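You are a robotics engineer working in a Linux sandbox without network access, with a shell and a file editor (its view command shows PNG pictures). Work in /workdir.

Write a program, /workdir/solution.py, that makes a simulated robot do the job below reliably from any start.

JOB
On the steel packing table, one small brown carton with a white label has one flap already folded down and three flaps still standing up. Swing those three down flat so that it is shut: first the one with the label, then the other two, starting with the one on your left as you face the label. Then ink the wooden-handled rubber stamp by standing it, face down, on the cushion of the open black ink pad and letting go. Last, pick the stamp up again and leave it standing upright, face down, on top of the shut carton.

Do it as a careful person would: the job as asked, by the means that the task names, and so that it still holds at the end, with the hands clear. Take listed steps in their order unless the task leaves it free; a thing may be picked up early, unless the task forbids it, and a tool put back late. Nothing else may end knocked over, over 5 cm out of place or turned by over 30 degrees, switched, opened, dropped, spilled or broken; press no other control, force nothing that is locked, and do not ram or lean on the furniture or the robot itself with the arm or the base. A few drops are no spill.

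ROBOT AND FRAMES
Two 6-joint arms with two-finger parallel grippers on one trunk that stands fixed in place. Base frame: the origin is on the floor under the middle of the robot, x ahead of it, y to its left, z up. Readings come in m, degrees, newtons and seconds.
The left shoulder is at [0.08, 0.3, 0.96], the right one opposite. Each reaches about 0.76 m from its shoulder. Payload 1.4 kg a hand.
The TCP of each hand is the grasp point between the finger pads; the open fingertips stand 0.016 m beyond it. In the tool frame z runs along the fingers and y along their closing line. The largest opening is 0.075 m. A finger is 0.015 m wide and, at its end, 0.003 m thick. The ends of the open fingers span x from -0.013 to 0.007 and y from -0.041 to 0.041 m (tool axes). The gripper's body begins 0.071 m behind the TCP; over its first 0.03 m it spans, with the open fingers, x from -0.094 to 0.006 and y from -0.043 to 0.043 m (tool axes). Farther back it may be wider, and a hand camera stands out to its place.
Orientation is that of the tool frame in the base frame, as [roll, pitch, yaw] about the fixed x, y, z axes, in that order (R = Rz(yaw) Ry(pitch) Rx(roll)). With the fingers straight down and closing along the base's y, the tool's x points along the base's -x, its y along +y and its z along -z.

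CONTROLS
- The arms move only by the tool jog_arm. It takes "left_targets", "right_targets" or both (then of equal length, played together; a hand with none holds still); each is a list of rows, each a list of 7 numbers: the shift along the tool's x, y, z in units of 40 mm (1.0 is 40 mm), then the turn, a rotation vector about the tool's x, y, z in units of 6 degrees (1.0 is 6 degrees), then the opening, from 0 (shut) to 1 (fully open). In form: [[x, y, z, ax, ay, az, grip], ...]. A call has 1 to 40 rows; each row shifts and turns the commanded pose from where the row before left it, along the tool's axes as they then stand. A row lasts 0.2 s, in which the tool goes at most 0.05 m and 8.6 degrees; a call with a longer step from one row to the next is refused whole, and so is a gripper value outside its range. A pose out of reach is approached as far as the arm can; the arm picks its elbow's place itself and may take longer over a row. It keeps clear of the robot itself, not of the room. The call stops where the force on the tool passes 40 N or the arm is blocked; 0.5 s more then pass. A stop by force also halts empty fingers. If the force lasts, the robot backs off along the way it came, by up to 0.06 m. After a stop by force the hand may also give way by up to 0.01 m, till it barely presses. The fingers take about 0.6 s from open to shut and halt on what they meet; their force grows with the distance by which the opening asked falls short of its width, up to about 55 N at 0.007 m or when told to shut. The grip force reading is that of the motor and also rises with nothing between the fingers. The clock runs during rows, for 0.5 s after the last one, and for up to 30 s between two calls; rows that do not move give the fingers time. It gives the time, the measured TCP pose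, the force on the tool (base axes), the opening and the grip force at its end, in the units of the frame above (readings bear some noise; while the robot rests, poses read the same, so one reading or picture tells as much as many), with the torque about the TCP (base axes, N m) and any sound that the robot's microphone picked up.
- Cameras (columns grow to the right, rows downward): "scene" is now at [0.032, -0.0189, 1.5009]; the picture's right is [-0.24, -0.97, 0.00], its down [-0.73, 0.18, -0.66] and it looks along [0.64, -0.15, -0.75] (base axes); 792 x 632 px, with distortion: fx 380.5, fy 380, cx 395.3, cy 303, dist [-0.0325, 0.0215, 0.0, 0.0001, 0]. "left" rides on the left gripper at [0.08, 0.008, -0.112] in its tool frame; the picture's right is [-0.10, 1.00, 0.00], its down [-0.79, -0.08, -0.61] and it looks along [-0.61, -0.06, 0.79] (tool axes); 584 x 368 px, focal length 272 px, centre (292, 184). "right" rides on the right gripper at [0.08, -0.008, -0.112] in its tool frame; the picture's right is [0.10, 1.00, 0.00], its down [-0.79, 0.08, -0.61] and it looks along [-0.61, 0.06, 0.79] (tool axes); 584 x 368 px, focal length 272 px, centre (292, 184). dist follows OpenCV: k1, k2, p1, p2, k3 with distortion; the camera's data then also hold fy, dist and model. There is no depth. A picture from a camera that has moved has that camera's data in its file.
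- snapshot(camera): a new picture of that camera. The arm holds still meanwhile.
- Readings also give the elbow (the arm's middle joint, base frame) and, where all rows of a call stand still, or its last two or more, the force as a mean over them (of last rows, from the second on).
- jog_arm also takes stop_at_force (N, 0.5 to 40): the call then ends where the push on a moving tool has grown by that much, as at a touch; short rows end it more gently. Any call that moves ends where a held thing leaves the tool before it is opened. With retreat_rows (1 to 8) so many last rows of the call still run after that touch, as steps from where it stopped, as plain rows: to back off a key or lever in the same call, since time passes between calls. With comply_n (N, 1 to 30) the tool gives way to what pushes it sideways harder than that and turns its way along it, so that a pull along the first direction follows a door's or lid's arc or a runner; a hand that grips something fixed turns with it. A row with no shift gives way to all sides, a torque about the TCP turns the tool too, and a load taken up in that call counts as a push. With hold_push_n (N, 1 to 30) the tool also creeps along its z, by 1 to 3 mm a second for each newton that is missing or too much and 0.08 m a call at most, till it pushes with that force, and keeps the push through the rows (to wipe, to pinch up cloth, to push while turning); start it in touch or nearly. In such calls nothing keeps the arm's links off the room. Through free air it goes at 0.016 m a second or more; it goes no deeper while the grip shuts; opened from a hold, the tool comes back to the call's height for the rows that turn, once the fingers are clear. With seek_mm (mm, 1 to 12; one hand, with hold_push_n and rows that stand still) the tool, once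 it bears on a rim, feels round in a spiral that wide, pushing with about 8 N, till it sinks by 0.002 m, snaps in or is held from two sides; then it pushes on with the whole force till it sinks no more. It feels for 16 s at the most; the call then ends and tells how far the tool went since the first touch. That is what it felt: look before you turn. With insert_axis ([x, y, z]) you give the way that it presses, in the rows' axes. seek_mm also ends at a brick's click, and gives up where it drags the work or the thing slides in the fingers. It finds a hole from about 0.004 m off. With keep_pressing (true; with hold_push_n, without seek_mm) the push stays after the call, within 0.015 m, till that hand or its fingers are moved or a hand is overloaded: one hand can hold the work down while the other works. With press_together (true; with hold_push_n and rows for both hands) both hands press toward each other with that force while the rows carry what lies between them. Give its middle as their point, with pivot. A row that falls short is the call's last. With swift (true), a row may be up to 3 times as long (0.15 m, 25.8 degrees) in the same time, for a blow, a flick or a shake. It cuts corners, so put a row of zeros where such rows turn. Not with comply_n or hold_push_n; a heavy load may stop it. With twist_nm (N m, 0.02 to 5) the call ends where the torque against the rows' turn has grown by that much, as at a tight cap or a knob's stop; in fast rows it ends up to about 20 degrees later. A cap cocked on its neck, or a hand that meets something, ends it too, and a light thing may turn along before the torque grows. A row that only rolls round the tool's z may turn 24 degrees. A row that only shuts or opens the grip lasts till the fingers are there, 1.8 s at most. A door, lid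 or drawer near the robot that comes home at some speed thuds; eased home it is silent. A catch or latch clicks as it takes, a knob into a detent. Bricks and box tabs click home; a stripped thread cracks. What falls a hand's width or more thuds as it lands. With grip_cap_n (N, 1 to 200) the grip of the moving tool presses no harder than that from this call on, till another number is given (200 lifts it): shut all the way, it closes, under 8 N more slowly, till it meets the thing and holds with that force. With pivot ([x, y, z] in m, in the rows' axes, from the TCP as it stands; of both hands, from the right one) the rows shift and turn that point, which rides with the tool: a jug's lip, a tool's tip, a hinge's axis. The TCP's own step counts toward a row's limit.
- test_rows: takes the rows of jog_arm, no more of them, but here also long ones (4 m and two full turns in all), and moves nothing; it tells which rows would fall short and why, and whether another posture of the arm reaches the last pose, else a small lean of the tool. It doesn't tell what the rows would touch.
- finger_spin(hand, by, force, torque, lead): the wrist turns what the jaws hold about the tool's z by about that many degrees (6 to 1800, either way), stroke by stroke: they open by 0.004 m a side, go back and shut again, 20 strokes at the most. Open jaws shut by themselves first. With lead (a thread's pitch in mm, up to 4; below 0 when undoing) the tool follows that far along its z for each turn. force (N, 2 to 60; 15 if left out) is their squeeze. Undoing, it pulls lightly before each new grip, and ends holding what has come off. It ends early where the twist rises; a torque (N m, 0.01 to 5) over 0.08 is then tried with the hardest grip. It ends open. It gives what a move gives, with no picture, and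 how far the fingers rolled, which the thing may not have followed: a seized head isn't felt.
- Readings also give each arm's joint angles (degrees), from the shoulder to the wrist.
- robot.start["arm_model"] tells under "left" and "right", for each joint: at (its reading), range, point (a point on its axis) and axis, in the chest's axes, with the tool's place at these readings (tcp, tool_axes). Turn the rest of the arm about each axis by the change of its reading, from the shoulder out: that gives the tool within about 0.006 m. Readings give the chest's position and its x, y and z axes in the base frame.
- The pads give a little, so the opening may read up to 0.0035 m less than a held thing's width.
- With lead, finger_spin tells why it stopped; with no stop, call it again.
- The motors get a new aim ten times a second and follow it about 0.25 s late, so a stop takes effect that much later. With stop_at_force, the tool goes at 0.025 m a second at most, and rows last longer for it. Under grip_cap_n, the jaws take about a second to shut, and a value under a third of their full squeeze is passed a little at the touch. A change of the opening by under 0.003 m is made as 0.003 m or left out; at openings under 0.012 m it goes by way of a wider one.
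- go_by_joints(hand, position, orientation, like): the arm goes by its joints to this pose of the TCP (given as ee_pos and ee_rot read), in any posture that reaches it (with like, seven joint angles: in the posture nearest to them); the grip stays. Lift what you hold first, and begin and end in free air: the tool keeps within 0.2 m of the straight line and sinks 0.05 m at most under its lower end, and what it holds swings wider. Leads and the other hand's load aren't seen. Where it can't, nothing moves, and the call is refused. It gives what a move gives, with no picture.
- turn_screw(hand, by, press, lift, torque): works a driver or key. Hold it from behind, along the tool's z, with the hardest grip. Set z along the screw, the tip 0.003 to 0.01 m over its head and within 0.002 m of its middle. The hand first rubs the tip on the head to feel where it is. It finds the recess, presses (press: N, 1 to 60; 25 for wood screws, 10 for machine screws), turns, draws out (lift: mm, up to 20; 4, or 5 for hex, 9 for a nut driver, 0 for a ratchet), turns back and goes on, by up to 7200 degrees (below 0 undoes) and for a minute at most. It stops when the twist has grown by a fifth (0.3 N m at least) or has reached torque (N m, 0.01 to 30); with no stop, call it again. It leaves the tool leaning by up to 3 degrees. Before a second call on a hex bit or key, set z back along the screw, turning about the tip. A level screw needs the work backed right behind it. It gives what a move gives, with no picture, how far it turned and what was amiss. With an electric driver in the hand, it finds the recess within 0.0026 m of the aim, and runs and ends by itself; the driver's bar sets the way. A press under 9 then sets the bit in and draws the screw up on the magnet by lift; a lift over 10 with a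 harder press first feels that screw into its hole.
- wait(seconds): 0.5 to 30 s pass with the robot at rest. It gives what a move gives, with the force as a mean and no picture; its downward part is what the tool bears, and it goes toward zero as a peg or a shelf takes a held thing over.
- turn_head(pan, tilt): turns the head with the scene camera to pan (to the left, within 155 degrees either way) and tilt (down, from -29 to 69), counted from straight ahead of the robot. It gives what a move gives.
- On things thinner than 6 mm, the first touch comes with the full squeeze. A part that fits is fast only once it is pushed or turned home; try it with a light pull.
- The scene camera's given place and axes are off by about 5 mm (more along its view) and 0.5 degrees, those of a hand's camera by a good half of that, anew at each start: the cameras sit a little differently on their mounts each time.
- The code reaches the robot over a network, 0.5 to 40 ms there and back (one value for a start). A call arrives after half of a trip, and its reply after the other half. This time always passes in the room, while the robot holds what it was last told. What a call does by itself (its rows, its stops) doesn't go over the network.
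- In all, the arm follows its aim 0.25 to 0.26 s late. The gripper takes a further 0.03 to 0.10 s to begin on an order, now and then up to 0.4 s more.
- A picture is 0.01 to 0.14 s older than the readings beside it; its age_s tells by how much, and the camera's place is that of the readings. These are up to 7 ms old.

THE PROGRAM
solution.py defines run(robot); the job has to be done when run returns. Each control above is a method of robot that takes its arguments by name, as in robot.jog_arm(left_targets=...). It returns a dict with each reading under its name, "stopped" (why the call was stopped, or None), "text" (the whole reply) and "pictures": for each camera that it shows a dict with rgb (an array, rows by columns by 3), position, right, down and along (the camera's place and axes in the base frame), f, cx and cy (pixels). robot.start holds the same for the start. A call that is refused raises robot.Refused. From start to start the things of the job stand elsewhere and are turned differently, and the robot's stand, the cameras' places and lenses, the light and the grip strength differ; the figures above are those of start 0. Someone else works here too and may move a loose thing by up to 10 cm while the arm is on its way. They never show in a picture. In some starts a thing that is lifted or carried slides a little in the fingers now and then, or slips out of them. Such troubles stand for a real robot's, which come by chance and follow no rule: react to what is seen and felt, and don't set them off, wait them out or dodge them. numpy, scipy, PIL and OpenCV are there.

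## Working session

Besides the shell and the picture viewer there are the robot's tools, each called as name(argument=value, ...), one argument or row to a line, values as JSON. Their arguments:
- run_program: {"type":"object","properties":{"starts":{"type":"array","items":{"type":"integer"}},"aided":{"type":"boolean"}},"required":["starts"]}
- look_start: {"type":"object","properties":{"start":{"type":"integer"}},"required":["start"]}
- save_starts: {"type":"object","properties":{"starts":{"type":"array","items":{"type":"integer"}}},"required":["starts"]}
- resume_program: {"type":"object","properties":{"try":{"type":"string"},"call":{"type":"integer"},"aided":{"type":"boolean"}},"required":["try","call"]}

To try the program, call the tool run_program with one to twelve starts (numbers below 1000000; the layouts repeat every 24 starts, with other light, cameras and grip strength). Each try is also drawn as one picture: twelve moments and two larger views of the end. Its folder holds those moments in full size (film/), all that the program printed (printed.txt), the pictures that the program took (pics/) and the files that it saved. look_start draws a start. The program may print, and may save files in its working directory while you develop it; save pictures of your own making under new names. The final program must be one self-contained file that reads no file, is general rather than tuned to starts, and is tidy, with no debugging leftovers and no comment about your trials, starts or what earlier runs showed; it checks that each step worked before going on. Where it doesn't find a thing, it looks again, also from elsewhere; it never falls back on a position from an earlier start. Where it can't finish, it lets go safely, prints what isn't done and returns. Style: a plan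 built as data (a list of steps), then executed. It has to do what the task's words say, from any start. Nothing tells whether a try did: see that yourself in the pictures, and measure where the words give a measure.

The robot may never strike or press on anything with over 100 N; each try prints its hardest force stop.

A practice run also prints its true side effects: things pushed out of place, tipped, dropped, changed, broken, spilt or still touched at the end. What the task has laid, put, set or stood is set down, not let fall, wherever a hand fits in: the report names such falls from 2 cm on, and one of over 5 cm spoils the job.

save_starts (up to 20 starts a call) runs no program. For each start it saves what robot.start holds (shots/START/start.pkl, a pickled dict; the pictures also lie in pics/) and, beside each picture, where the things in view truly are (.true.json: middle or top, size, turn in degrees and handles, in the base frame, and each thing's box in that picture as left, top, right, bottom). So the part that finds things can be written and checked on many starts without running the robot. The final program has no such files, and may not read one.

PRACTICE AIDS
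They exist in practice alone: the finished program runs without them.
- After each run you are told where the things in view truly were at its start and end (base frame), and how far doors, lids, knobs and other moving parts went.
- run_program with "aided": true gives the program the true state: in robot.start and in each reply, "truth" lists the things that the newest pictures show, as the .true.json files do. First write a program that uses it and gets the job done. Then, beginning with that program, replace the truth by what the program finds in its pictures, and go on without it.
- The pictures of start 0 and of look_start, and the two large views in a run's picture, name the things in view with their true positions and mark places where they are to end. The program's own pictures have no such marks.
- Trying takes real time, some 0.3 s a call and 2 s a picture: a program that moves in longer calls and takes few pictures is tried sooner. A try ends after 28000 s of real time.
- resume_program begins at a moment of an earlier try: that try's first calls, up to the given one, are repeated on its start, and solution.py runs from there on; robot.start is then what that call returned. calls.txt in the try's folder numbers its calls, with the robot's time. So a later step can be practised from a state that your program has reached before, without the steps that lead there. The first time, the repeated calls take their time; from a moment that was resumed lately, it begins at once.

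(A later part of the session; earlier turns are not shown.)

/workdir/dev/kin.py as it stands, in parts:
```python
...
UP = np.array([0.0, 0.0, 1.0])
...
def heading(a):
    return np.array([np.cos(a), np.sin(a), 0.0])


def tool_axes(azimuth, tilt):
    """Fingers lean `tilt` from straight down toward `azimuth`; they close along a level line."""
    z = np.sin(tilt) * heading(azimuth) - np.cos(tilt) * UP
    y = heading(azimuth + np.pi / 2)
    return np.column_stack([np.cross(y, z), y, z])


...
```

```bash
cd /workdir/dev; cat > exp1.py <<'E'
import time
def pose(r, s):
    return np.array(r[s+"_ee_pos"]), Rot.from_euler("xyz", r[s+"_ee_rot"], degrees=True).as_matrix()

def rows_between(p, R, p1, R1, grip, step=0.03, turn=6.0):
    rv = Rot.from_matrix(R.T @ R1).as_rotvec()
    n = int(max(1, np.ceil(np.linalg.norm(p1-p)/step), np.ceil(np.degrees(np.linalg.norm(rv))/turn)))
    out = []
    for i in range(n):
        Ri = R @ Rot.from_rotvec(rv*i/n).as_matrix()
        out.append([*(Ri.T @ (p1-p)/n/0.04), *(np.degrees(rv)/n/6), grip])
    return [[float(x) for x in r] for r in out]

def run(robot):
    st = {"r": robot.start}
    cmd = {s: pose(robot.start, s) for s in ("left", "right")}
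    def flaps():
        return [(t["name"][22:], t.get("now"), t["centre"] if "now" not in t else "") for t in st["r"].get("truth", []) if t["name"].startswith("printed")]
    def go(s, wps, grip, step=0.03, **kw):
        p, R = cmd[s]
        rows = []
        for p1, R1 in wps:
            rows += rows_between(p, R, np.array(p1), R1, grip, step)
            p, R = np.array(p1), R1
        t = time.time()
        r = getattr(robot, "jog_arm")(**{s+"_targets": rows}, **kw)
        st["r"] = r
        cmd[s] = (p, R)
        pm, Rm = pose(r, s)
        print(s, len(rows), "t", r["time_s"], "real %.1f" % (time.time()-t), "err mm", ((pm-p)*1000).round(1), "deg", np.degrees(Rot.from_matrix(Rm @ R.T).as_rotvec()).round(1), "F", r[s+"_ft_force"], r["stopped"], list(r.get("pictures", {})), flaps())
        return r
    print(type(robot.start["truth"]), str(robot.start["truth"])[:300])
    box = [t for t in robot.start["truth"] if t["name"] == "printed parcel carton"][0]
    c = np.array(box["centre"]); a = np.radians(box["yaw"]+90)
    fwd, left = heading(a), heading(a+np.pi/2)
    p, R = cmd["left"]
    r = go("left", [(p+[0,0,0.12], R)], 1.0)
    print(r["text"])
    for i in range(3):
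        go("left", [cmd["left"]], 1.0)
    p, R = cmd["right"]
    go("right", [(p+[0,0,0.12], R)], 0.0)
    hinge = np.array([c[0], c[1], 0.999]) - 0.096*fwd
    R1 = tool_axes(np.radians(10), np.radians(45))
    tip = lambda q, R: q - 0.016*R[:, 2]
    arc = lambda h, d, ang, rad: h + rad*(np.sin(np.radians(ang))*d + np.cos(np.radians(ang))*UP)
    go("right", [(tip(arc(hinge, fwd, -25, 0.075), R1), R1)], 0.0)
    for ang in (15, 30, 45):
        go("right", [(tip(arc(hinge, fwd, ang, 0.07), R1), R1)], 0.0, step=0.01)
    go("right", [(tip(arc(hinge, fwd, 10, 0.07), R1), R1)], 0.0, step=0.01)
    go("right", [(tip(arc(hinge, fwd, ang, 0.07), R1), R1) for ang in (45, 60, 75)], 0.0, step=0.01)
    go("right", [(tip(arc(hinge, fwd, 45, 0.07), R1), R1)], 0.0, step=0.01)
    for ang in (75, 85, 90, 95):
        go("right", [(tip(arc(hinge, fwd, ang, 0.07), R1), R1)], 0.0, step=0.01)
    go("right", [(tip(arc(hinge, fwd, 10, 0.1), R1), R1)], 0.0, step=0.02)
    robot.wait(seconds=10)
    r = robot.snapshot(camera="scene"); st["r"] = r
    print(r.keys(), flaps())
    R2 = tool_axes(np.radians(0), np.radians(45))
    go("right", [([0.33, -0.35, 1.1], R2)], 0.0)
E
cat kin.py exp1.py > ../solution.py
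```

```text
(no output)
```

run_program(
  starts=[4],
  aided=true,
)

```text
start 4: the program ran to its end; ended at 34 s after 20 calls; force stops 0; side effects: none; picture: runs/003_start4/film.png
truly, at the start (base frame, m): printed parcel carton front flap middle [0.468, -0.186, 1.048], turned to -1.7 degrees (shut 90.0, open -10.0); printed parcel carton left flap middle [0.562, -0.094, 1.049], turned to -0.0 degrees (shut 90.0, open -10.0); printed parcel carton right flap middle [0.57, -0.271, 1.049], turned to -1.0 degrees (shut 90.0, open -10.0); rubber stamp middle [0.466, -0.023, 0.839], turned 31.0 degrees; ink pad top [0.614, 0.064, 0.814], turned -90.0 degrees; printed parcel carton middle [0.566, -0.182, 0.901], turned -88.0 degrees; snack catalogue middle [0.454, 0.289, 0.811], turned -88.0 degrees; snack catalogue middle [0.454, 0.286, 0.807], turned -87.0 degrees; snack catalogue middle [0.454, 0.283, 0.802], turned -85.0 degrees; ink pad middle [0.65, 0.064, 0.808], turned -90.0 degrees; printed parcel carton back flap middle [0.613, -0.18, 0.999], turned to 90.0 degrees (shut 90.0, open -10.0); long parcel carton left flap middle [0.532, -0.564, 1.049], turned to 1.4 degrees (shut 90.0, open -10.0); long parcel carton front flap middle [0.429, -0.66, 1.047], turned to -10.0 degrees (shut 90.0, open -10.0); long parcel carton middle [0.539, -0.651, 0.901], turned -85.0 degrees
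truly, at the end (base frame, m): printed parcel carton front flap middle [0.518, -0.184, 0.99], turned to 100.6 degrees (shut 90.0, open -10.0); printed parcel carton left flap middle [0.563, -0.094, 1.049], turned to -0.0 degrees (shut 90.0, open -10.0); printed parcel carton right flap middle [0.57, -0.271, 1.049], turned to -1.0 degrees (shut 90.0, open -10.0); rubber stamp middle [0.466, -0.023, 0.839], turned 31.0 degrees; ink pad top [0.614, 0.064, 0.814], turned -90.0 degrees; printed parcel carton middle [0.566, -0.182, 0.901], turned -88.0 degrees; snack catalogue middle [0.454, 0.289, 0.811], turned -88.0 degrees; snack catalogue middle [0.454, 0.286, 0.807], turned -87.0 degrees; snack catalogue middle [0.454, 0.283, 0.802], turned -85.0 degrees; long parcel carton left flap middle [0.532, -0.564, 1.049], turned to 1.4 degrees (shut 90.0, open -10.0); long parcel carton front flap middle [0.429, -0.66, 1.047], turned to -10.0 degrees (shut 90.0, open -10.0); printed parcel carton back flap middle [0.613, -0.18, 0.999], turned to 90.0 degrees (shut 90.0, open -10.0); ink pad middle [0.65, 0.064, 0.808], turned -90.0 degrees; can of sweet red beans middle [0.608, -0.18, 0.861], turned -90.0 degrees; long parcel carton middle [0.539, -0.651, 0.901], turned -85.0 degrees; long parcel carton back flap middle [0.648, -0.642, 1.048], turned to -7.0 degrees (shut 90.0, open -10.0)
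truly, parts that move: printed parcel carton front flap turns from 90 (shut) to -10 (open) degrees: -1.7 at the start, -1.7 to 100.6 on the way, 100.6 at the end; printed parcel carton left flap turns from 90 (shut) to -10 (open) degrees: -0 at the start, -0 to -0 on the way, -0 at the end; printed parcel carton right flap turns from 90 (shut) to -10 (open) degrees: -1 at the start, -1 to -1 on the way, -1 at the end; printed parcel carton back flap turns from 90 (shut) to -10 (open) degrees: 90 at the start, 90 to 90 on the way, 90 at the end; long parcel carton left flap turns from 90 (shut) to -10 (open) degrees: 1.4 at the start, 1.4 to 1.4 on the way, 1.4 at the end; long parcel carton front flap turns from 90 (shut) to -10 (open) degrees: -10 at the start, -10 to -10 on the way, -10 at the end; rice cracker case front flap turns from 90 (shut) to -10 (open) degrees: 97.2 at the start, 97.2 to 97.2 on the way, 97.2 at the end; long parcel carton back flap turns from 90 (shut) to -10 (open) degrees: -7 at the start, -7 to -7 on the way, -7 at the end
deg [-0.1  0.8 -0.3] F [-5.5, 0.4, -2.6] None [] [('front flap', 47.8, ''), ('left flap', -0.0, ''), ('right flap', -1.0, ''), ('', None, [0.566, -0.182, 0.901]), ('back flap', 90.0, '')]
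right 5 t 12.0 real 0.7 err mm [ 4.6 -0.6 -1.4] deg [ 0.  -0.1 -0.1] F [4.8, 1.8, 2.2] None [] [('front flap', 47.8, ''), ('left flap', -0.0, ''), ('right flap', -1.0, ''), ('', None, [0.566, -0.182, 0.901]), ('back flap', 90.0, '')]
right 9 t 14.3 real 1.2 err mm [-2.5  1.1  6.9] deg [ 0.2 -0.6 -0.2] F [0.2, 0.5, 2.2] None [] [('front flap', 78.6, ''), ('left flap', -0.0, ''), ('right flap', -1.0, ''), ('', None, [0.566, -0.182, 0.901]), ('back flap', 90.0, '')]
right 4 t 15.6 real 1.1 err mm [ 1.1 -0.6 -7.2] deg [-0.   0.6  0.1] F [-0.2, 0.2, -2.3] None [] [('front flap', 79.9, ''), ('left flap', -0.0, ''), ('right flap', -1.0, ''), ('', None, [0.566, -0.182, 0.901]), ('back flap', 90.0, '')]
right 4 t 16.9 real 0.6 err mm [-2.2  0.6  5.3] deg [ 0.2 -0.5 -0.2] F [0.0, 0.0, 1.4] None [] [('front flap', 80.1, ''), ('left flap', -0.0, ''), ('right flap', -1.0, ''), ('', None, [0.566, -0.182, 0.901]), ('back flap', 90.0, '')]
right 2 t 17.9 real 0.6 err mm [-1.   0.5  7.4] deg [ 0.3 -0.7 -0.2] F [-1.3, 0.1, 1.5] None [] [('front flap', 89.3, ''), ('left flap', -0.0, ''), ('right flap', -1.0, ''), ('', None, [0.566, -0.182, 0.901]), ('back flap', 90.0, '')]
right 1 t 18.6 real 0.4 err mm [-0.6  1.   8.2] deg [ 0.3 -0.9 -0.3] F [0.6, 0.7, 2.2] None [] [('front flap', 94.1, ''), ('left flap', -0.0, ''), ('right flap', -1.0, ''), ('', None, [0.566, -0.182, 0.901]), ('back flap', 90.0, '')]
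right 1 t 19.3 real 0.5 err mm [0.9 1.1 8.4] deg [ 0.4 -1.2 -0.2] F [1.0, 1.4, 1.9] None [] [('front flap', 99.3, ''), ('left flap', -0.0, ''), ('right flap', -1.0, ''), ('', None, [0.566, -0.182, 0.901]), ('back flap', 90.0, '')]
right 6 t 21.0 real 1.3 err mm [ 1.4 -0.7 -6.8] deg [-0.1  0.7  0.2] F [-4.5, -3.6, -6.6] None [] [('front flap', 100.6, ''), ('left flap', -0.0, ''), ('right flap', -1.0, ''), ('', None, [0.566, -0.182, 0.901]), ('back flap', 90.0, '')]
dict_keys(['stopped', 'text', 'taken', 'truth', 'pictures']) [('front flap', 100.6, ''), ('left flap', -0.0, ''), ('right flap', -1.0, ''), ('', None, [0.566, -0.182, 0.901]), ('back flap', 90.0, '')]
right 8 t 33.7 real 0.9 err mm [ 2.6 -1.   2. ] deg [-0.  -0.4 -0.1] F [2.3, 0.1, 2.2] None [] [('front flap', 100.6, ''), ('left flap', -0.0, ''), ('right flap', -1.0, ''), ('', None, [0.566, -0.182, 0.901]), ('back flap', 90.0, '')]
```

```bash
cd /workdir; ls runs/003_start4 runs/003_start4/*/; head -c 4500 runs/003_start4/printed.txt; cat runs/003_start4/calls.txt | head -5
```

```text
runs/003_start4:
calls.txt
film
film.png
pics
printed.txt
solution.py

runs/003_start4/film/:
00_0s.png
01_7s.png
02_7s.png
03_14s.png
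04_14s.png
05_19s.png
06_19s.png
07_32s.png
08_32s.png
09_32s.png
10_32s.png
11_34s.png

runs/003_start4/pics/:
000_left.json
000_left.png
000_right.json
000_right.png
000_scene.json
000_scene.png
023_scene.json
023_scene.png
<class 'list'> [{'name': 'printed parcel carton front flap', 'centre': [0.468, -0.186, 1.048], 'handles': [[0.467, -0.186, 1.082]], 'moves': 'turns', 'axis': [-0.04, 1.0, 0.0], 'pivot': [0.47, -0.186, 0.999], 'now': -1.7, 'shut_open': [90.0, -10.0]}, {'name': 'printed parcel carton left flap', 'centre': [0.562, -0
left 4 t 1.4 real 0.7 err mm [-0.2  0.1 -0.4] deg [-0.  -0.2 -0.1] F [2.4, -0.1, 0.4] None [] [('front flap', -1.7, ''), ('left flap', -0.0, ''), ('right flap', -1.0, ''), ('', None, [0.566, -0.182, 0.901]), ('back flap', 90.0, '')]
time_s: 1.4
left_ee_pos: [0.3984, 0.2993, 1.0048]
left_ee_rot: [-179.6, 0.6, 179.6]
left_ft_force: [2.4, -0.1, 0.4]
left_ft_torque: [0.01, -0.03, -0.04]
left_grip_width: 0.0749
left_grip_force: 0.1
left_joint angles: [0.0, 25.1, 0.0, 68.1, 86.3, 89.6, -0.4]
left_elbow: [0.192, 0.3, 1.199]
right_ee_pos: [0.3069, -0.3001, 0.8848]
right_ee_rot: [179.7, 0.4, 179.9]
right_ft_force: [-0.7, -0.2, -0.1]
right_ft_torque: [-0.03, 0.0, 0.0]
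right_grip_width: 0.0749
right_grip_force: 0.1
right_joint angles: [-0.3, 7.9, 0.0, 118.3, 53.4, 89.7, -0.2]
right_elbow: [0.1161, -0.2999, 1.221]
left joints allow a turn about the tool's z of: [120.0, -120.0]
chest position: [0.0, 0.0001, 0.96]
chest axes: [[1.0, 0.0, 0.0], [0.0, 1.0, 0.0], [0.0, 0.0, 1.0]]
head pan, tilt: [-3.5, 48.7]
left 1 t 2.2 real 0.3 err mm [-0.4  0.7 -0.4] deg [-0.  -0.2 -0. ] F [-2.2, -0.3, -0.9] None [] [('front flap', -1.7, ''), ('left flap', -0.0, ''), ('right flap', -1.0, ''), ('', None, [0.566, -0.182, 0.901]), ('back flap', 90.0, '')]
left 1 t 2.9 real 0.3 err mm [-0.4  0.7 -0.4] deg [-0.  -0.2 -0. ] F [-2.1, 0.7, -2.1] None [] [('front flap', -1.7, ''), ('left flap', -0.0, ''), ('right flap', -1.0, ''), ('', None, [0.566, -0.182, 0.901]), ('back flap', 90.0, '')]
left 1 t 3.6 real 0.3 err mm [-0.4  0.7 -0.4] deg [-0.  -0.2 -0. ] F [-2.1, -0.3, -1.3] None [] [('front flap', -1.7, ''), ('left flap', -0.0, ''), ('right flap', -1.0, ''), ('', None, [0.566, -0.182, 0.901]), ('back flap', 90.0, '')]
right 4 t 4.9 real 0.5 err mm [ 0.4 -0.9 -4. ] deg [ 0.   0.6 -0.1] F [-2.4, -0.4, -2.6] None [] [('front flap', -1.7, ''), ('left flap', -0.0, ''), ('right flap', -1.0, ''), ('', None, [0.566, -0.182, 0.901]), ('back flap', 90.0, '')]
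right 8 t 7.1 real 0.8 err mm [ 0.3 -0.3 -2.5] deg [-0.2  0.8 -0.2] F [4.3, -0.2, 2.4] None [] [('front flap', -1.7, ''), ('left flap', -0.0, ''), ('right flap', -1.0, ''), ('', None, [0.566, -0.182, 0.901]), ('back flap', 90.0, '')]
right 5 t 8.6 real 1.2 err mm [-2.7 -0.2 -0.4] deg [-0.1  0.3 -0.4] F [-4.6, -0.4, -3.3] None [] [('front flap', 18.2, ''), ('left flap', -0.0, ''), ('right flap', -1.0, ''), ('', None, [0.566, -0.182, 0.901]), ('back flap', 90.0, '')]
right 2 t 9.5 real 0.7 err mm [-4.9 -0.1 -0.9] deg [-0.1  0.8 -0.3] F [-5.9, -0.5, -3.7] None [] [('front flap', 32.3, ''), ('left flap', -0.0, ''), ('right flap', -1.0, ''), ('', None, [0.566, -0.182, 0.901]), ('back flap', 90.0, '')]
right 2 t 10.4 real 0.8 err mm [-5.3  0.3 -1.2] deg [-0.1  0.8 -0.3] F [-5.5, 0.4, -2.6] None [] [('front flap', 47.8, ''), ('left flap', -0.0, ''), ('right flap', -1.0, ''), ('', None, [0.566, -0.182, 0.901]), ('back flap', 90.0, '')]
right 5 t 12.0 real 0.7 err mm [ 4.6 -0.6 -1.4] deg [ 0.  -0.1 -0.1] F [4.8, 1.8, 2.2] None [] [('front flap', 47.8, ''), ('left flap', -0.0, ''), ('right flap', -1.0, ''), ('', None, [0.566, -0.182, 0.901]), ('back flap', 90.0, '')]
right 9 t 14.3 real 1.2 err mm [-2.5  1.1  6.9] deg [ 0.2 -0.6 -0.2] F [0.2, 0.5, 2.2] None [] [('front flap', 78.6, ''), ('left flap', -0.0, ''), ('right flap', -1.0, ''), ('', None, [0.566, -0.182, 0.901]), ('back flap', 90.0, '')]
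right 4 t 15.6 real 1.1 err mm [ 1.1 -0.6 -7.2] deg [-0.   0.6  0.1] F [-0.2, 0.2, -2.3] None [] [('front flap', 79.9, ''), ('left flap', -0.0, ''), ('right flap', -1.0, ''), ('', None, [0.566, -0.182, 0.901]), ('back flap', 90.0, '')]
right 4 t 16.9 real 0.6 err mm [-2.2  0.6  5.3] deg [ 0.2 -0.5 -0.2] F [0.0, 0.0, 1.4] None [] [('front flap', 80.1, ''), ('left flap', -0.0, ''), ('right flap', -1.0, ''), ('', None, [0.566, -0.182, 0.901]), ('back flap', 90.0, '')]
right 2 t 17.9 real 0.6 err mm [-1.   0.5  7.4] deg [ 0.3 -0.7 -0.2] F [-1.3, 0.1, 1.5] None [] [('front flap', 89.3, ''), ('left flap', -0.0, ''), ('right flap', -1.0, ''), ('', None, [0.566, -0.182, 0.901]), ('back flap', 90.0, '')]
right 1 t 18.6 real 0.4 err mm [-0.6  1.   8.2] deg [ 0.3 -0.9 -0.3] F [0.6, 0.7, 2.2] None [] [('front flap', 94.1, ''), 1 1.4 s jog_arm
2 2.2 s jog_arm
3 2.9 s jog_arm
4 3.6 s jog_arm
5 4.9 s jog_arm
```

View /workdir/runs/003_start4/film.png

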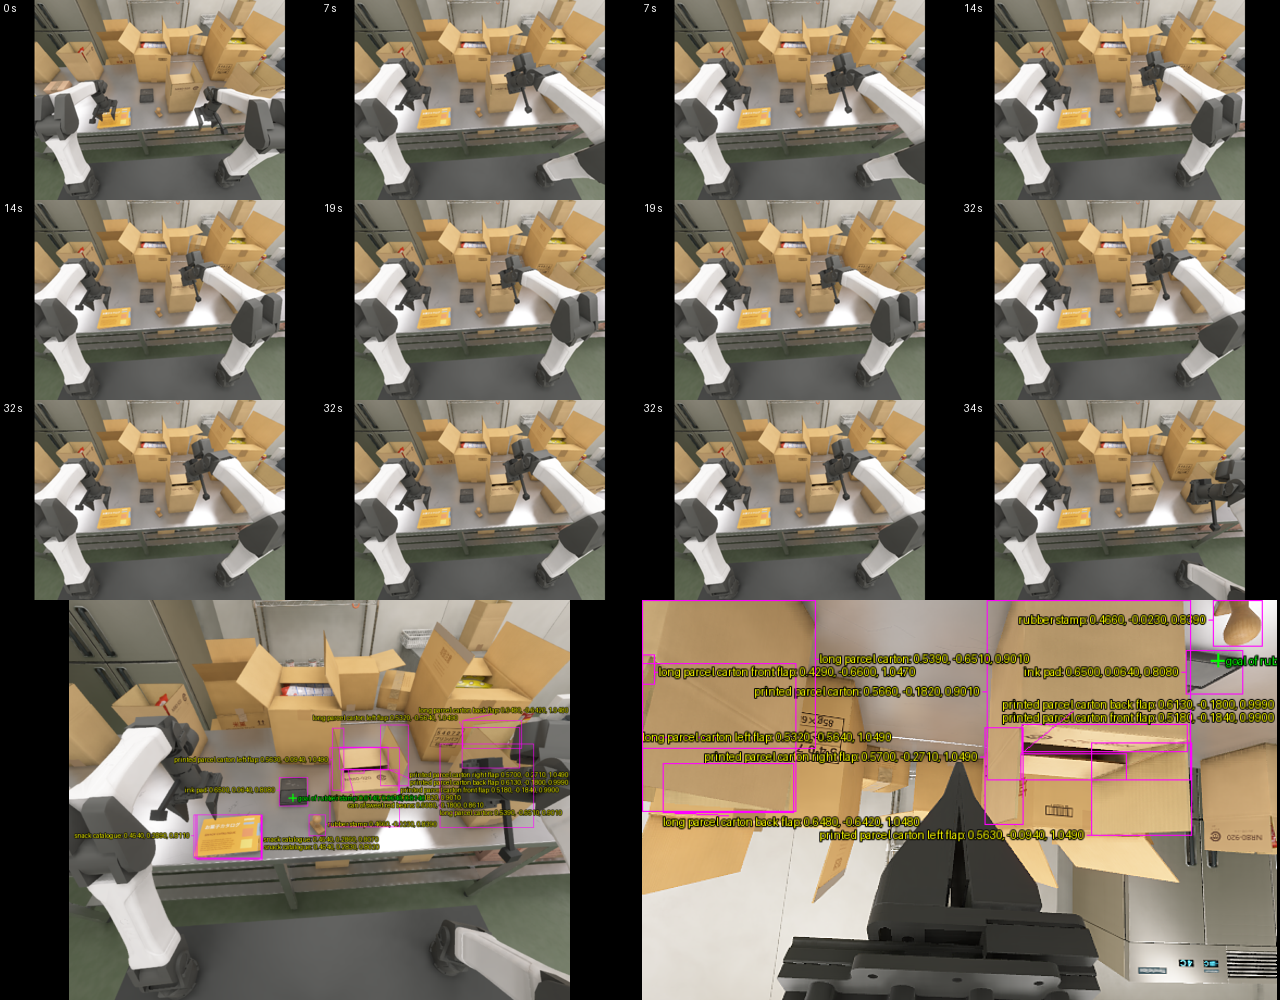

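```bash
cd /workdir/dev; cat > a_head.py <<'E'
"""Shut the carton's three flaps, ink the stamp on the pad, stand it on the carton.

Lengths are in metres and angles in radians, in the robot's base frame.  A hand pose is
[x, y, z, azimuth, tilt]: the fingers lean `tilt` from straight down toward `azimuth`
and close along a level line.
"""
import cv2
import numpy as np
from scipy import ndimage, optimize
from scipy.spatial.transform import Rotation

DEG = np.pi / 180
UP = np.array([0.0, 0.0, 1.0])
SIDES = ("left", "right")

# The table and the things of the job.
TABLE_Z = 0.800
CARTON_HALF = (0.098, 0.090)        # half depth (from the label to the back) and half width
CARTON_TOP = 1.003
STAMP_HALF = (0.031, 0.016)         # the stamp's block
KNOB_Z = 0.062                      # the knob's middle over the stamp's face
KNOB_RADIUS = 0.015
CUSHION_Z = 0.814
CUSHION_HALF = (0.048, 0.029)
TRAY_HALF = (0.055, 0.036)          # the open lid is as large and lies beside the tray


class Trouble(Exception):
    """A step cannot be finished."""


def unit(v):
    return np.asarray(v, float) / np.linalg.norm(v)


def heading(angle):
    return np.array([np.cos(angle), np.sin(angle), 0.0])


def wrap(angle, period=2 * np.pi):
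    return (angle + period / 2) % period - period / 2


def turned(yaw):
    c, s = np.cos(yaw), np.sin(yaw)
    return np.array([[c, -s, 0.0], [s, c, 0.0], [0.0, 0.0, 1.0]])

E
cat > c_arm.py <<'E'

# ---------------------------------------------------------------- arms

def tool_axes(azimuth, tilt):
    c, s = np.cos(tilt), np.sin(tilt)
    return turned(azimuth) @ np.array([[-c, 0.0, s], [0.0, 1.0, 0.0], [-s, 0.0, -c]])


def make_pose(point, azimuth, tilt):
    return np.array([*point, azimuth, tilt])


def shifted(pose, shift):
    return make_pose(pose[:3] + shift, *pose[3:])


def backed_off(pose, distance):
    return shifted(pose, -distance * tool_axes(*pose[3:])[:, 2])


def fill_in(poses, step=0.03, turn=6 * DEG):
    """Poses along the straight lines between the given ones, without the first."""
    out = []
    for a, b in zip(poses, poses[1:]):
        d = b - a
        n = int(np.ceil(max(np.linalg.norm(d[:3]) / step, np.hypot(*d[3:]) / turn, 1e-9)))
        out += [a + d * (i + 1) / n for i in range(n)]
    return out


class Block:
    """An upright box that the arm keeps clear of."""

    def __init__(self, centre, yaw, half):
        self.centre, self.axes, self.half = np.array(centre), turned(yaw), np.array(half)

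    def distance(self, points):
        d = np.abs((points - self.centre) @ self.axes) - self.half
        return np.linalg.norm(np.maximum(d, 0), axis=1) + np.minimum(d.max(axis=1), 0)


TABLE = Block([1.25, 0.0, TABLE_Z - 0.05], 0.0, [1.0, 2.0, 0.05])


def hand_balls(opening, load):
    """Balls (x, y, z, radius; tool frame) round the hand; `load` gives those of a held thing."""
    balls = [(-0.044, 0, -0.13, 0.040), (-0.044, 0, -0.17, 0.045),
             (0.04, 0, -0.118, 0.014), (0.085, 0, -0.118, 0.020)]
    for side in (-1, 1):
        balls += [(-0.003, side * (opening / 2 + 0.002), 0.008, 0.010),
                  (-0.012, side * (opening / 2 + 0.004), -0.020, 0.016),
                  (-0.015, side * (opening / 2 + 0.006), -0.050, 0.020),
                  (-0.045, side * (opening / 2 + 0.006), -0.055, 0.020),
                  (-0.015, side * 0.035, -0.088, 0.025), (-0.072, side * 0.035, -0.088, 0.025)]
    return np.array(balls + list(load))


class Arm:
    """One arm: where it can reach, and moves through hand poses."""

    def __init__(self, robot, side):
        self.robot, self.side = robot, side
        self.out = 1.0 if side == "left" else -1.0
        start, keep = robot.start, [0, 1, 3, 4, 5, 6]
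        model = start["arm_model"][side]
        chest, frame = np.array(start["chest position"]), np.array(start["chest axes"])
        points = np.array(model["point"])[keep] @ frame + chest
        axes = np.array(model["axis"])[keep] @ frame
        tcp = np.array(model["tcp"]) @ frame + chest
        tool = (np.array(model["tool_axes"]) @ frame).T
        wrist = points[5] + axes[5] * ((points[4] - points[5]) @ axes[5])
        self.wrist = tool.T @ (wrist - tcp)
        self.base = np.array([*points[0, :2], points[1, 2]])
        self.lengths = np.linalg.norm(np.diff([self.base, *points[1:4], wrist], axis=0), axis=1)
        self.sense = np.sign([axes[0, 2], 1, 1, 1, axes[4] @ np.cross(axes[3], tool[:, 2]),
                              axes[5] @ tool[:, 2]])
        self.at = np.array(model["at"])[keep] * DEG
        self.range = np.array(model["range"])[keep] * DEG
        self.zero = self.posture(tcp, tool)[0]
        self.grip = 1.0
        self.load = []
        self.note(start)
        self.aim_where_it_is()

    def posture(self, point, axes):
        """Inverse kinematics: link angles, spare reach, and the elbow's and forearm's ends."""
        shoulder, upper, fore, link = self.lengths
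        wrist = point + axes @ self.wrist - self.base
        swing = np.arctan2(wrist[1], wrist[0])
        plane = turned(swing)
        x, y, z = axes.T @ plane
        pitch = np.arctan2(-z[2], z[0])
        c, s = np.cos(pitch), np.sin(pitch)
        lean = np.arctan2(-z[1], c * z[0] - s * z[2])
        roll = np.arctan2(s * y[0] + c * y[2], -s * x[0] - c * x[2])
        r, h = np.hypot(*wrist[:2]) - link * c - shoulder, wrist[2] + link * s
        span = np.hypot(r, h)
        bend = np.arccos(np.clip((span ** 2 - upper ** 2 - fore ** 2) / (2 * upper * fore), -1, 1))
        lift = np.arctan2(-h, r) - np.arctan2(fore * np.sin(bend), upper + fore * np.cos(bend))
        ends = np.array([[shoulder + upper * np.cos(lift), 0, -upper * np.sin(lift)],
                         [shoulder + r, 0, h]]) @ plane.T + self.base
        angles = np.array([swing, lift, bend, pitch - lift - bend, lean, roll])
        return angles, upper + fore - span, ends

    def room(self, poses, blocks, opening=None):
        """The least gap to the blocks over these poses; -1 if one of them is out of reach."""
        balls = hand_balls(0.075 * self.grip if opening is None else opening, self.load)
        radii = np.r_[balls[:, 3], [0.05] * 5]
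        points = []
        for pose in poses:
            axes = tool_axes(*pose[3:])
            angles, spare, ends = self.posture(pose[:3], axes)
            joints = self.at + self.sense * wrap(angles - self.zero)
            slack = np.minimum(joints - self.range[:, 0], self.range[:, 1] - joints)
            if spare < 0.012 or slack.min() < 4 * DEG or abs(angles[4]) > 70 * DEG:
                return -1.0
            points += [balls[:, :3] @ axes.T + pose[:3], np.linspace(*ends, 5)]
        points, radii = np.vstack(points), np.tile(radii, len(poses))
        return min([1.0] + [(b.distance(points) - radii).min() for b in blocks])

    def bearing(self, point):
        return np.arctan2(*(point[:2] - self.base[:2])[::-1])

    def reaching(self, bearing, radius, height, tilt):
        point = self.base + radius * heading(bearing)
        return make_pose([*point[:2], height], bearing, tilt)

    def note(self, reply):
        self.point = np.array(reply[self.side + "_ee_pos"])
        self.axes = Rotation.from_euler("xyz", reply[self.side + "_ee_rot"], degrees=True).as_matrix()
        self.opening = reply[self.side + "_grip_width"]

    def aim_where_it_is(self):
        azimuth = np.arctan2(-self.axes[0, 1], self.axes[1, 1])
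        tilt = np.arctan2(self.axes[:, 2] @ heading(azimuth), -self.axes[2, 2])
        self.aim, self.aim_axes = make_pose(self.point, azimuth, tilt), self.axes

    def move(self, poses, step=0.03, **options):
        """Go through the poses in straight lines; tells whether the arm went all the way."""
        path = fill_in([self.aim, *poses], step)
        for first in range(0, len(path), 40):
            rows = []
            for pose in path[first:first + 40]:
                axes = tool_axes(*pose[3:])
                shift = self.aim_axes.T @ (pose[:3] - self.aim[:3])
                turn = Rotation.from_matrix(self.aim_axes.T @ axes).as_rotvec()
                rows.append([*map(float, shift / 0.04), *map(float, turn / (6 * DEG)), self.grip])
                self.aim, self.aim_axes = pose, axes
            reply = self.robot.jog_arm(**{self.side + "_targets": rows}, **options)
            self.note(reply)
            if reply["stopped"]:
                print(f"The {self.side} arm was stopped: {reply['stopped']}")
                self.aim_where_it_is()
                return False
        return True

    def set_grip(self, grip, **options):
        self.grip = float(grip)
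        self.move([self.aim] * 3, **options)

    def settle(self, point, within=0.0015, tries=4):
        """Make up for the soft joints: shift the aim till the hand reads at the point."""
        for _ in range(tries):
            miss = point - self.point
            if np.linalg.norm(miss) < within or not self.move([shifted(self.aim, miss)], 0.005):
                return

    def route(self, goal, blocks, start=None):
        """The shortest of some ways to the goal that keep clear of the blocks, or None."""
        start = self.aim if start is None else start
        gap = min(0.025, *(self.room([pose], blocks) - 0.004 for pose in (start, goal)))
        bearings = self.bearing(start), self.bearing(goal)

        def stations(pose, bearing):
            radius = np.linalg.norm(pose[:2] - self.base[:2])
            for pull in (0.0, 0.08, 0.16, 0.26):
                for rise in (0.0, 0.06, 0.14, 0.22):
                    tilt = pose[4] if self.load else max(pose[4], min(3 * rise, 0.7))
                    via = self.reaching(bearing, max(radius - pull, 0.26), pose[2] + rise, tilt)
                    yield make_pose(via[:3], pose[3] if pull < 0.1 else bearing, tilt)

        ways = [[a, b, goal] for a in stations(start, bearings[0]) for b in stations(goal, bearings[1])]
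        ways.sort(key=lambda way: np.linalg.norm(np.diff([start, *way], axis=0)[:, :3], axis=1).sum())
        for way in ways:
            if self.room(fill_in([start, *way]), blocks) >= max(gap, 0.0):
                return way
        return None

    def travel(self, goal, blocks, step=0.03):
        way = self.route(goal, blocks)
        if way is None:
            raise Trouble(f"the {self.side} arm has no clear way")
        return self.move(way, step)

    @property
    def rest(self):
        return self.reaching(self.out * 60 * DEG, 0.28, 1.0, 20 * DEG)

E
cat > t_plan.py <<'E'
import pickle, json, time
exec(open('a_head.py').read()); exec(open('c_arm.py').read())
class R: pass
def layout(s):
    seen={}
    for c in ['scene','left','right']:
        for t in json.load(open(f'../shots/{s}/pics/000_{c}.true.json'))['things']:
            if t['name']=='ink pad' and 'top' not in t:
                t=dict(t); y=t['yaw']*DEG
                t['top']=list(np.array(t['centre'])-0.036*heading(y+np.pi/2))
            seen.setdefault(t['name'],t)
    b,st,p=seen['printed parcel carton'],seen['rubber stamp'],seen['ink pad']
    return np.r_[b['centre'][:2],(b['yaw']+90)*DEG],np.r_[st['centre'][:2],st['yaw']*DEG],np.r_[p['top'][:2],p['yaw']*DEG]
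if __name__=='__main__':
  for s in range(24):
    r=R(); r.start=pickle.load(open(f'../shots/{s}/start.pkl','rb'))
    arms=[Arm(r,x) for x in SIDES]
    box,st,pad=layout(s)
    blocks=[TABLE,Block([*box[:2],0.9],box[2],[*CARTON_HALF,0.103])]
    out=[]
    for arm in arms:
        best=None
        p1=np.r_[st[:2],TABLE_Z+KNOB_Z]; p2=np.r_[pad[:2],CUSHION_Z+KNOB_Z]
        for tilt in range(0,66,5):
            for d2 in range(-90,91,5):
                a2=arm.bearing(p2)+d2*DEG
                d1=wrap(a2-(pad[2]-st[2])-arm.bearing(p1),np.pi)
                a1=arm.bearing(p1)+d1
                g1,g2=make_pose(p1,a1,tilt*DEG),make_pose(p2,a2,tilt*DEG)
                if arm.room([g1,backed_off(g1,0.07),g2,shifted(g2,0.03*UP),backed_off(g2,0.07)],blocks)<0.02: continue
                cost=abs(tilt-35)*.5+max(abs(d1/DEG),abs(d2))
                if best is None or cost<best[0]: best=(round(cost),tilt,round(d1/DEG),d2)
        b2=None
        for tilt in range(0,70,5):
            for u in (0,-0.02,-0.04,-0.05):
              for v in (0.045,-0.045):
                p3=np.r_[box[:2],CARTON_TOP+KNOB_Z]+turned(box[2])@[u,v,0]
                g3=make_pose(p3,arm.bearing(p3),tilt*DEG)
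                if arm.room([g3,shifted(g3,0.03*UP),backed_off(g3,0.07)],blocks)<0.02: continue
                for d2 in (0,10,-10,20,-20,30,-30):
                    g2=make_pose(p2,arm.bearing(p2)+d2*DEG,tilt*DEG)
                    if arm.room([g2,shifted(g2,0.03*UP),backed_off(g2,0.07)],blocks)<0.02: continue
                    cost=abs(tilt-35)+abs(d2)*.5+abs(u)*100
                    if b2 is None or cost<b2[0]: b2=(round(cost),tilt,u,v,d2)
        out.append((best,b2))
    print(s,out)
E
time python3 t_plan.py
```

```text
0 [((47, 45, 42, -35), None), (None, (0, 35, 0, 0.045, 0))]
1 [((43, 40, 41, -40), (15, 45, -0.05, 0.045, 0)), (None, None)]
2 [((38, 60, -25, -5), (34, 65, -0.04, 0.045, 0)), (None, None)]
3 [((15, 45, 7, -10), (10, 45, 0, 0.045, 0)), (None, None)]
4 [((26, 40, -24, 20), (34, 65, -0.04, 0.045, 0)), ((70, 55, -60, 0), (20, 55, 0, 0.045, 0))]
5 [((33, 55, -23, 20), (15, 50, 0, 0.045, 0)), (None, None)]
6 [((29, 45, 24, -20), (15, 45, -0.05, 0.045, 0)), (None, None)]
7 [((20, 35, 20, -20), (9, 40, -0.04, 0.045, 0)), (None, None)]
8 [((22, 60, -9, 10), (25, 60, 0, 0.045, 0)), (None, None)]
9 [((42, 40, -38, 40), (19, 50, -0.04, 0.045, 0)), (None, None)]
10 [((31, 50, 24, -20), (35, 65, -0.05, 0.045, 0)), (None, None)]
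11 [((50, 45, 40, -45), (24, 55, -0.04, 0.045, 0)), (None, None)]
12 [((10, 35, 10, -10), (24, 55, -0.04, 0.045, 0)), (None, None)]
13 [((11, 35, -11, 10), (12, 45, -0.02, 0.045, 0)), (None, None)]
14 [((15, 35, -15, 15), (30, 60, -0.05, 0.045, 0)), ((57, 45, -52, 0), (5, 40, 0, 0.045, 0))]
15 [((15, 35, 13, -15), (22, 55, -0.02, 0.045, 0)), ((12, 50, 1, -5), (20, 50, 0, 0.045, -10))]
16 [((5, 35, -1, 5), (24, 55, -0.04, 0.045, 0)), ((47, 50, -39, -5), (20, 50, 0, 0.045, -10))]
17 [((38, 50, 25, -30), (10, 45, 0, 0.045, 0)), (None, None)]
18 [((32, 50, 22, -25), (25, 55, -0.05, 0.045, 0)), (None, None)]
19 [((63, 60, 51, -35), (29, 60, -0.04, 0.045, 0)), (None, None)]
20 [((33, 50, 25, -25), (19, 50, -0.04, 0.045, 0)), (None, None)]
21 [((12, 35, 12, -10), (4, 35, -0.04, 0.045, 0)), (None, None)]
22 [((63, 35, -63, 40), (5, 35, -0.05, 0.045, 0)), (None, None)]
23 [((38, 50, 31, -30), (34, 65, -0.04, 0.045, 0)), (None, None)]
real	0m28.018s
user	0m25.594s
sys	0m1.713s
```

```bash
cd /workdir/dev; cat > d_geom.py <<'E'

# ---------------------------------------------------------------- the things, and ways to handle them

# Each flap: the way from the carton's middle to its hinge (carton frame: x away from the
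# label, y to the left as one faces it), the hinge's distance and height, half its width, its length.
FLAPS = {
    "label": dict(out=(-1, 0, 0), offset=0.096, height=0.999, half=0.086, length=0.096),
    "left": dict(out=(0, 1, 0), offset=0.088, height=1.002, half=0.097, length=0.090),
    "right": dict(out=(0, -1, 0), offset=0.088, height=1.002, half=0.097, length=0.090),
    "back": dict(out=(1, 0, 0), offset=0.096, height=0.999, half=0.086, length=0.096),
}
FINGERTIP = np.array([0.007, 0.0, 0.016])       # the shut fingers' lower corner, tool frame
PUSH_RADIUS = 0.062                             # how far from its hinge a flap is pushed


def flap_point(carton, name, angle, radius, along=0.0):
    """A point on a flap's middle plane; angle 0 stands upright and 90 degrees lies shut."""
    flap = FLAPS[name]
    out = turned(carton[2]) @ flap["out"]
    return (np.array([*carton[:2], flap["height"]]) + (flap["offset"] - radius * np.sin(angle)) * out
            + radius * np.cos(angle) * UP + along * np.cross(UP, out))


def flap_block(carton, name, angle=0.0):
    flap = FLAPS[name]
    yaw = carton[2] + np.arctan2(flap["out"][1], flap["out"][0])
    half = flap["length"] / 2
    return Block(flap_point(carton, name, angle, half), yaw,
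                 [0.002 + half * abs(np.sin(angle)), flap["half"], 0.002 + half * abs(np.cos(angle))])


def carton_block(carton, top=CARTON_TOP):
    return Block([*carton[:2], (TABLE_Z + top) / 2], carton[2], [*CARTON_HALF, (top - TABLE_Z) / 2])


def stamp_block(stamp):
    return Block([*stamp[:2], stamp[2] + 0.039], 0.0, [0.03, 0.03, 0.039])


def push_pose(carton, name, angle, along, azimuth, tilt):
    point = flap_point(carton, name, angle, PUSH_RADIUS, along)
    return make_pose(point - tool_axes(azimuth, tilt) @ FINGERTIP, azimuth, tilt)


def choose_push(arms, carton, name, standing):
    """The arm, the place along the hinge and the hand's direction for swinging a flap down."""
    others = [flap_block(carton, other) for other in standing if other != name]
    ahead = [carton_block(carton), flap_block(carton, name), *others]
    during = [carton_block(carton, CARTON_TOP - 0.025), *others]
    inward = -turned(carton[2]) @ FLAPS[name]["out"]
    near = -np.sign(np.cross(inward, UP) @ heading(carton[2]))
    options = []
    for arm in arms:
        for along in ((0.0, 0.015, -0.015, 0.03, -0.03) if name == "label" else near * np.array([0.03, 0.05, 0.065])):
            bearing = arm.bearing(flap_point(carton, name, 90 * DEG, PUSH_RADIUS, along))
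            for skew in np.arange(-30, 31, 10) * DEG:
                for tilt in np.arange(40, 71, 5) * DEG:
                    cost = (abs(skew) + abs(tilt - 45 * DEG) + 4 * abs(along)
                            - heading(bearing + skew) @ inward)
                    options.append((cost, arm, along, bearing + skew, tilt))
    for need in (0.022, 0.012, 0.004):
        for _, arm, *push in sorted(options, key=lambda option: option[0]):
            arc = [push_pose(carton, name, a * DEG, *push) for a in (-40, 0, 30, 60, 95)]
            if arm.room(arc, during, 0.0) >= min(need, 0.008) and arm.room(arc, others, 0.0) >= need \
                    and arm.room(arc[:1], ahead, 0.0) >= need * 0.7:
                return arm, push
    raise Trouble(f"no hand reaches the {name} flap")

E
cat > exp2.py <<'E'
import pickle
LOG = []
def run(robot):
    try:
        job(robot)
    finally:
        pickle.dump(LOG, open("log.pkl", "wb"))

class Spy:
    def __init__(self, robot):
        self.r = robot; self.start = robot.start; self.truth = {}; self.last = robot.start; self.take(robot.start)
    def take(self, r):
        for t in r.get("truth", []):
            self.truth[t["name"] + ("/top" if "top" in t else "")] = t
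        if "time_s" in r: self.last = r
        return r
    def __getattr__(self, n):
        return lambda **k: self.take(getattr(self.r, n)(**k))

def job(robot):
    robot = Spy(robot)
    T = robot.truth
    arms = [Arm(robot, s) for s in SIDES]
    def snap(cam, label):
        r = robot.snapshot(camera=cam)
        LOG.append(dict(label=label, cam=cam, pic=r["pictures"][cam], truth=dict(T), read={k: v for k, v in robot.last.items() if k not in ("pictures", "truth", "text", "arm_model")}))
    def box():
        b = T["printed parcel carton"]; return np.r_[b["centre"][:2], (b["yaw"]+90)*DEG]
    def ang(): return [T["printed parcel carton %s flap" % n]["now"] for n in ("front", "left", "right", "back")]
    def stamp():
        t = T["rubber stamp"]; return np.r_[t["centre"][:2], t["centre"][2]-0.039, t["yaw"]*DEG]
    for arm in arms:
        arm.move([make_pose([*arm.aim[:2], max(arm.aim[2], 0.97)], *arm.aim[3:])])
        arm.move([arm.reaching(arm.bearing(arm.aim), 0.26, 1.0, 15*DEG), arm.rest])
    robot.turn_head(pan=5, tilt=48)
    snap("scene", "overview")
    standing = ["label", "left", "right"]
    for name in list(standing):
        c = box()
        arm, push = choose_push(arms, c, name, standing)
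        print(name, arm.side, np.round(push[0], 3), np.round(np.array(push[1:])/DEG))
        arm.grip = 0.0
        a0 = -40
        for a1 in (70, 85, 92) if name != "right" else (70, 85, 92, 110):
            blocks = [TABLE, carton_block(c), stamp_block(stamp())] + [flap_block(c, n, 0 if (n != name or a0 < 0) else 75*DEG) for n in standing]
            arm.travel(push_pose(c, name, a0*DEG, *push), blocks)
            arm.move([push_pose(c, name, a*DEG, *push) for a in np.linspace(a0, a1, 12)[1:]], 0.01)
            want = push_pose(c, name, a1*DEG, *push)
            print("  cmd", a1, "miss", ((arm.point-want[:3])*1000).round(1), "true", ang(), robot.last[arm.side+"_ft_force"])
            a0 = 35
            arm.move([push_pose(c, name, a0*DEG, *push)], 0.015)
            blocks = [TABLE, carton_block(c), stamp_block(stamp())] + [flap_block(c, n, 0 if n != name else 75*DEG) for n in standing]
            arm.travel(arm.rest, blocks)
            snap("scene", f"{name}{a1}")
            print("     after", ang(), box())
        standing.remove(name)
    blocks = [TABLE, carton_block(box())]
    st = stamp()
    pad = T["ink pad/top"]; pad = np.r_[pad["top"][:2], pad["yaw"]*DEG]
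    p1 = st[:3] + KNOB_Z*UP; p2 = np.r_[pad[:2], CUSHION_Z+KNOB_Z]
    arm = arms[0]; best = None
    for tilt in range(0, 66, 5):
        for d2 in range(-90, 91, 5):
            a2 = arm.bearing(p2)+d2*DEG
            d1 = wrap(a2-(pad[2]-st[3])-arm.bearing(p1), np.pi)
            g1, g2 = make_pose(p1, arm.bearing(p1)+d1, tilt*DEG), make_pose(p2, a2, tilt*DEG)
            cost = abs(tilt-35)*.5+max(abs(d1/DEG), abs(d2))
            if (best is None or cost < best[0]) and arm.room([g1, backed_off(g1, 0.07), g2, shifted(g2, 0.03*UP), backed_off(g2, 0.07)], blocks, 0.075) >= 0.02:
                best = (cost, g1, g2)
    def report(label, arm):
        t = T["rubber stamp"]
        print(label, "read", arm.point.round(4), "stamp-read", ((np.array(t["centre"])+[0, 0, KNOB_Z-0.039]-arm.point)*1000).round(1), "yaw", t["yaw"], "tilt", t["tilt"], "open", arm.opening, robot.last[arm.side+"_grip_force"], robot.last[arm.side+"_ft_force"], "aim-read", ((arm.aim[:3]-arm.point)*1000).round(1))
    def transfer(arm, g1, g2, tag):
        print(tag, arm.side, (g1[3:]/DEG).round(), (g2[3:]/DEG).round())
        arm.grip = 1.0
        arm.travel(backed_off(g1, 0.07), blocks+[stamp_block(stamp())])
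        snap(arm.side, tag+"pre7")
        arm.move([backed_off(g1, 0.035)], 0.01); snap(arm.side, tag+"pre3")
        arm.move([g1], 0.01); arm.settle(g1[:3]); snap(arm.side, tag+"at"); report("at", arm)
        snap("scene", tag+"at")
        arm.set_grip(0.0, grip_cap_n=25); arm.set_grip(0.0); report("shut", arm); snap(arm.side, tag+"shut")
        arm.move([shifted(arm.aim, 0.04*UP)], 0.01); report("lifted", arm); snap(arm.side, tag+"lifted")
        axes = tool_axes(*g1[3:])
        arm.load = [(*(axes.T @ [0, 0, -0.035]), 0.035)]
        arm.travel(shifted(backed_off(g2, 0.06), 0.01*UP), blocks, 0.02); report("near", arm); snap(arm.side, tag+"near")
        arm.move([shifted(g2, 0.02*UP)], 0.01); arm.settle(g2[:3]+0.02*UP); report("above", arm); snap(arm.side, tag+"above"); snap("scene", tag+"above")
        for i in range(6):
            arm.move([shifted(arm.aim, -0.006*UP)], 0.003); report("down", arm)
        arm.load = []
        arm.set_grip(1.0); report("open", arm); snap(arm.side, tag+"open")
        arm.move([backed_off(arm.aim, 0.07)], 0.015); snap(arm.side, tag+"left")
        arm.travel(arm.rest, blocks+[stamp_block(stamp())]); snap("scene", tag+"done"); report("done", arm)
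    transfer(arm, best[1], best[2], "pad_")
    p2 = stamp()[:3] + KNOB_Z*UP; best = None; c = box()
    for arm in arms:
        for tilt in range(0, 70, 5):
            for u in (0, -0.02, -0.04, -0.05):
                for v in (0.045, -0.045):
                    p3 = np.r_[c[:2], CARTON_TOP+KNOB_Z]+turned(c[2])@[u, v, 0]
                    g3 = make_pose(p3, arm.bearing(p3), tilt*DEG)
                    if arm.room([g3, shifted(g3, 0.03*UP), backed_off(g3, 0.07)], blocks, 0.075) < 0.02: continue
                    for d2 in (0, 10, -10, 20, -20, 30, -30):
                        g2 = make_pose(p2, arm.bearing(p2)+d2*DEG, tilt*DEG)
                        cost = abs(tilt-35)+abs(d2)*.5+abs(u)*100+abs(v-.045)*100
                        if (best is None or cost < best[0]) and arm.room([g2, shifted(g2, 0.03*UP), backed_off(g2, 0.07)], blocks, 0.075) >= 0.02:
                            best = (cost, arm, g2, g3)
    transfer(*best[1:], "top_")
    print(ang())
E
cat a_head.py c_arm.py d_geom.py exp2.py > ../solution.py
cat > t_push.py <<'E'
exec(open('t_plan.py').read().split("if __name__")[0]); exec(open('d_geom.py').read())
for s in range(24):
    r=R(); r.start=pickle.load(open(f'../shots/{s}/start.pkl','rb'))
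    arms=[Arm(r,x) for x in SIDES]
    box,st,pad=layout(s)
    standing=["label","left","right"]; o=[]
    for name in list(standing):
        try:
            arm,push=choose_push(arms,box,name,standing)
            blocks=[TABLE,carton_block(box)]+[flap_block(box,n) for n in standing]
            arm.grip=0
            way=arm.route(push_pose(box,name,-40*DEG,*push),blocks,arm.rest)
            o.append((arm.side,round(float(push[0]),3),round(push[1]/DEG),round(push[2]/DEG),way is not None))
        except Trouble as e: o.append(e)
        standing.remove(name)
    print(s,box[:2],o)
E
time python3 t_push.py
```

```text
0 [ 0.516 -0.283] [('right', 0.0, 2, 45, True), ('left', 0.03, -53, 70, True), ('right', -0.03, 9, 45, True)]
1 [0.616 0.091] [('left', 0.015, -13, 45, True), ('left', 0.03, -19, 45, True), ('right', -0.05, 36, 55, True)]
2 [ 0.656 -0.035] [('right', -0.03, 28, 55, True), ('left', 0.05, -30, 55, True), ('right', -0.05, 23, 50, True)]
3 [0.566 0.155] [('left', 0.015, -19, 45, True), ('left', 0.03, -14, 45, True), ('right', -0.05, 43, 55, True)]
4 [ 0.566 -0.182] [('right', -0.015, 16, 45, True), ('left', 0.03, -44, 60, True), ('right', -0.03, 11, 45, True)]
5 [0.566 0.066] [('left', 0.015, -18, 45, True), ('left', 0.03, -24, 45, True), ('right', -0.05, 37, 45, True)]
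6 [0.583 0.015] [('left', 0.03, -33, 45, True), ('left', 0.03, -28, 45, True), ('right', -0.03, 30, 45, True)]
7 [0.566 0.076] [('left', 0.015, -17, 45, True), ('left', 0.03, -23, 45, True), ('right', -0.05, 37, 45, True)]
8 [0.616 0.024] [('left', 0.03, -30, 50, True), ('left', 0.05, -26, 45, True), ('right', -0.065, 31, 45, True)]
9 [ 0.566 -0.039] [('right', -0.015, 20, 45, True), ('left', 0.03, -33, 45, True), ('right', -0.03, 26, 45, True)]
10 [ 0.566 -0.193] [('right', -0.015, 14, 45, True), ('left', 0.05, -46, 60, True), ('right', -0.03, 10, 45, True)]
11 [ 0.566 -0.094] [('right', -0.015, 25, 40, True), ('left', 0.03, -38, 50, True), ('right', -0.03, 21, 45, True)]
12 [ 0.616 -0.002] [('right', -0.03, 32, 55, True), ('left', 0.03, -28, 50, True), ('right', -0.03, 27, 50, True)]
13 [0.566 0.032] [('left', 0.03, -32, 45, True), ('left', 0.03, -27, 45, True), ('right', -0.03, 33, 45, True)]
14 [ 0.516 -0.201] [('right', -0.015, 15, 45, True), ('left', 0.05, -50, 55, True), ('right', -0.03, 10, 45, True)]
15 [ 0.516 -0.136] [('right', -0.015, 23, 45, True), ('left', 0.05, -45, 45, True), ('right', -0.03, 18, 45, True)]
16 [ 0.516 -0.147] [('right', -0.015, 22, 45, True), ('left', 0.03, -45, 50, True), ('right', -0.03, 16, 45, True)]
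17 [0.566 0.098] [('left', 0.015, -25, 40, True), ('left', 0.03, -20, 45, True), ('right', -0.03, 38, 50, True)]
18 [ 0.616 -0.035] [('right', -0.015, 18, 50, True), ('left', 0.05, -32, 50, True), ('right', -0.05, 25, 45, True)]
19 [ 0.572 -0.134] [('right', -0.015, 21, 45, True), ('left', 0.03, -41, 55, True), ('right', -0.03, 16, 45, True)]
20 [0.616 0.052] [('left', 0.03, -28, 50, True), ('left', 0.03, -23, 45, True), ('right', -0.05, 33, 50, True)]
21 [0.566 0.173] [('left', 0.015, -17, 45, True), ('left', 0.03, -12, 45, True), ('right', -0.03, 43, 60, True)]
22 [0.566 0.139] [('left', 0.015, -21, 40, True), ('left', 0.03, -16, 45, True), ('right', -0.03, 41, 55, True)]
23 [ 0.566 -0.169] [('right', -0.015, 17, 45, True), ('left', 0.05, -44, 55, True), ('right', -0.03, 12, 45, True)]
real	0m6.800s
user	0m4.829s
sys	0m1.570s
```

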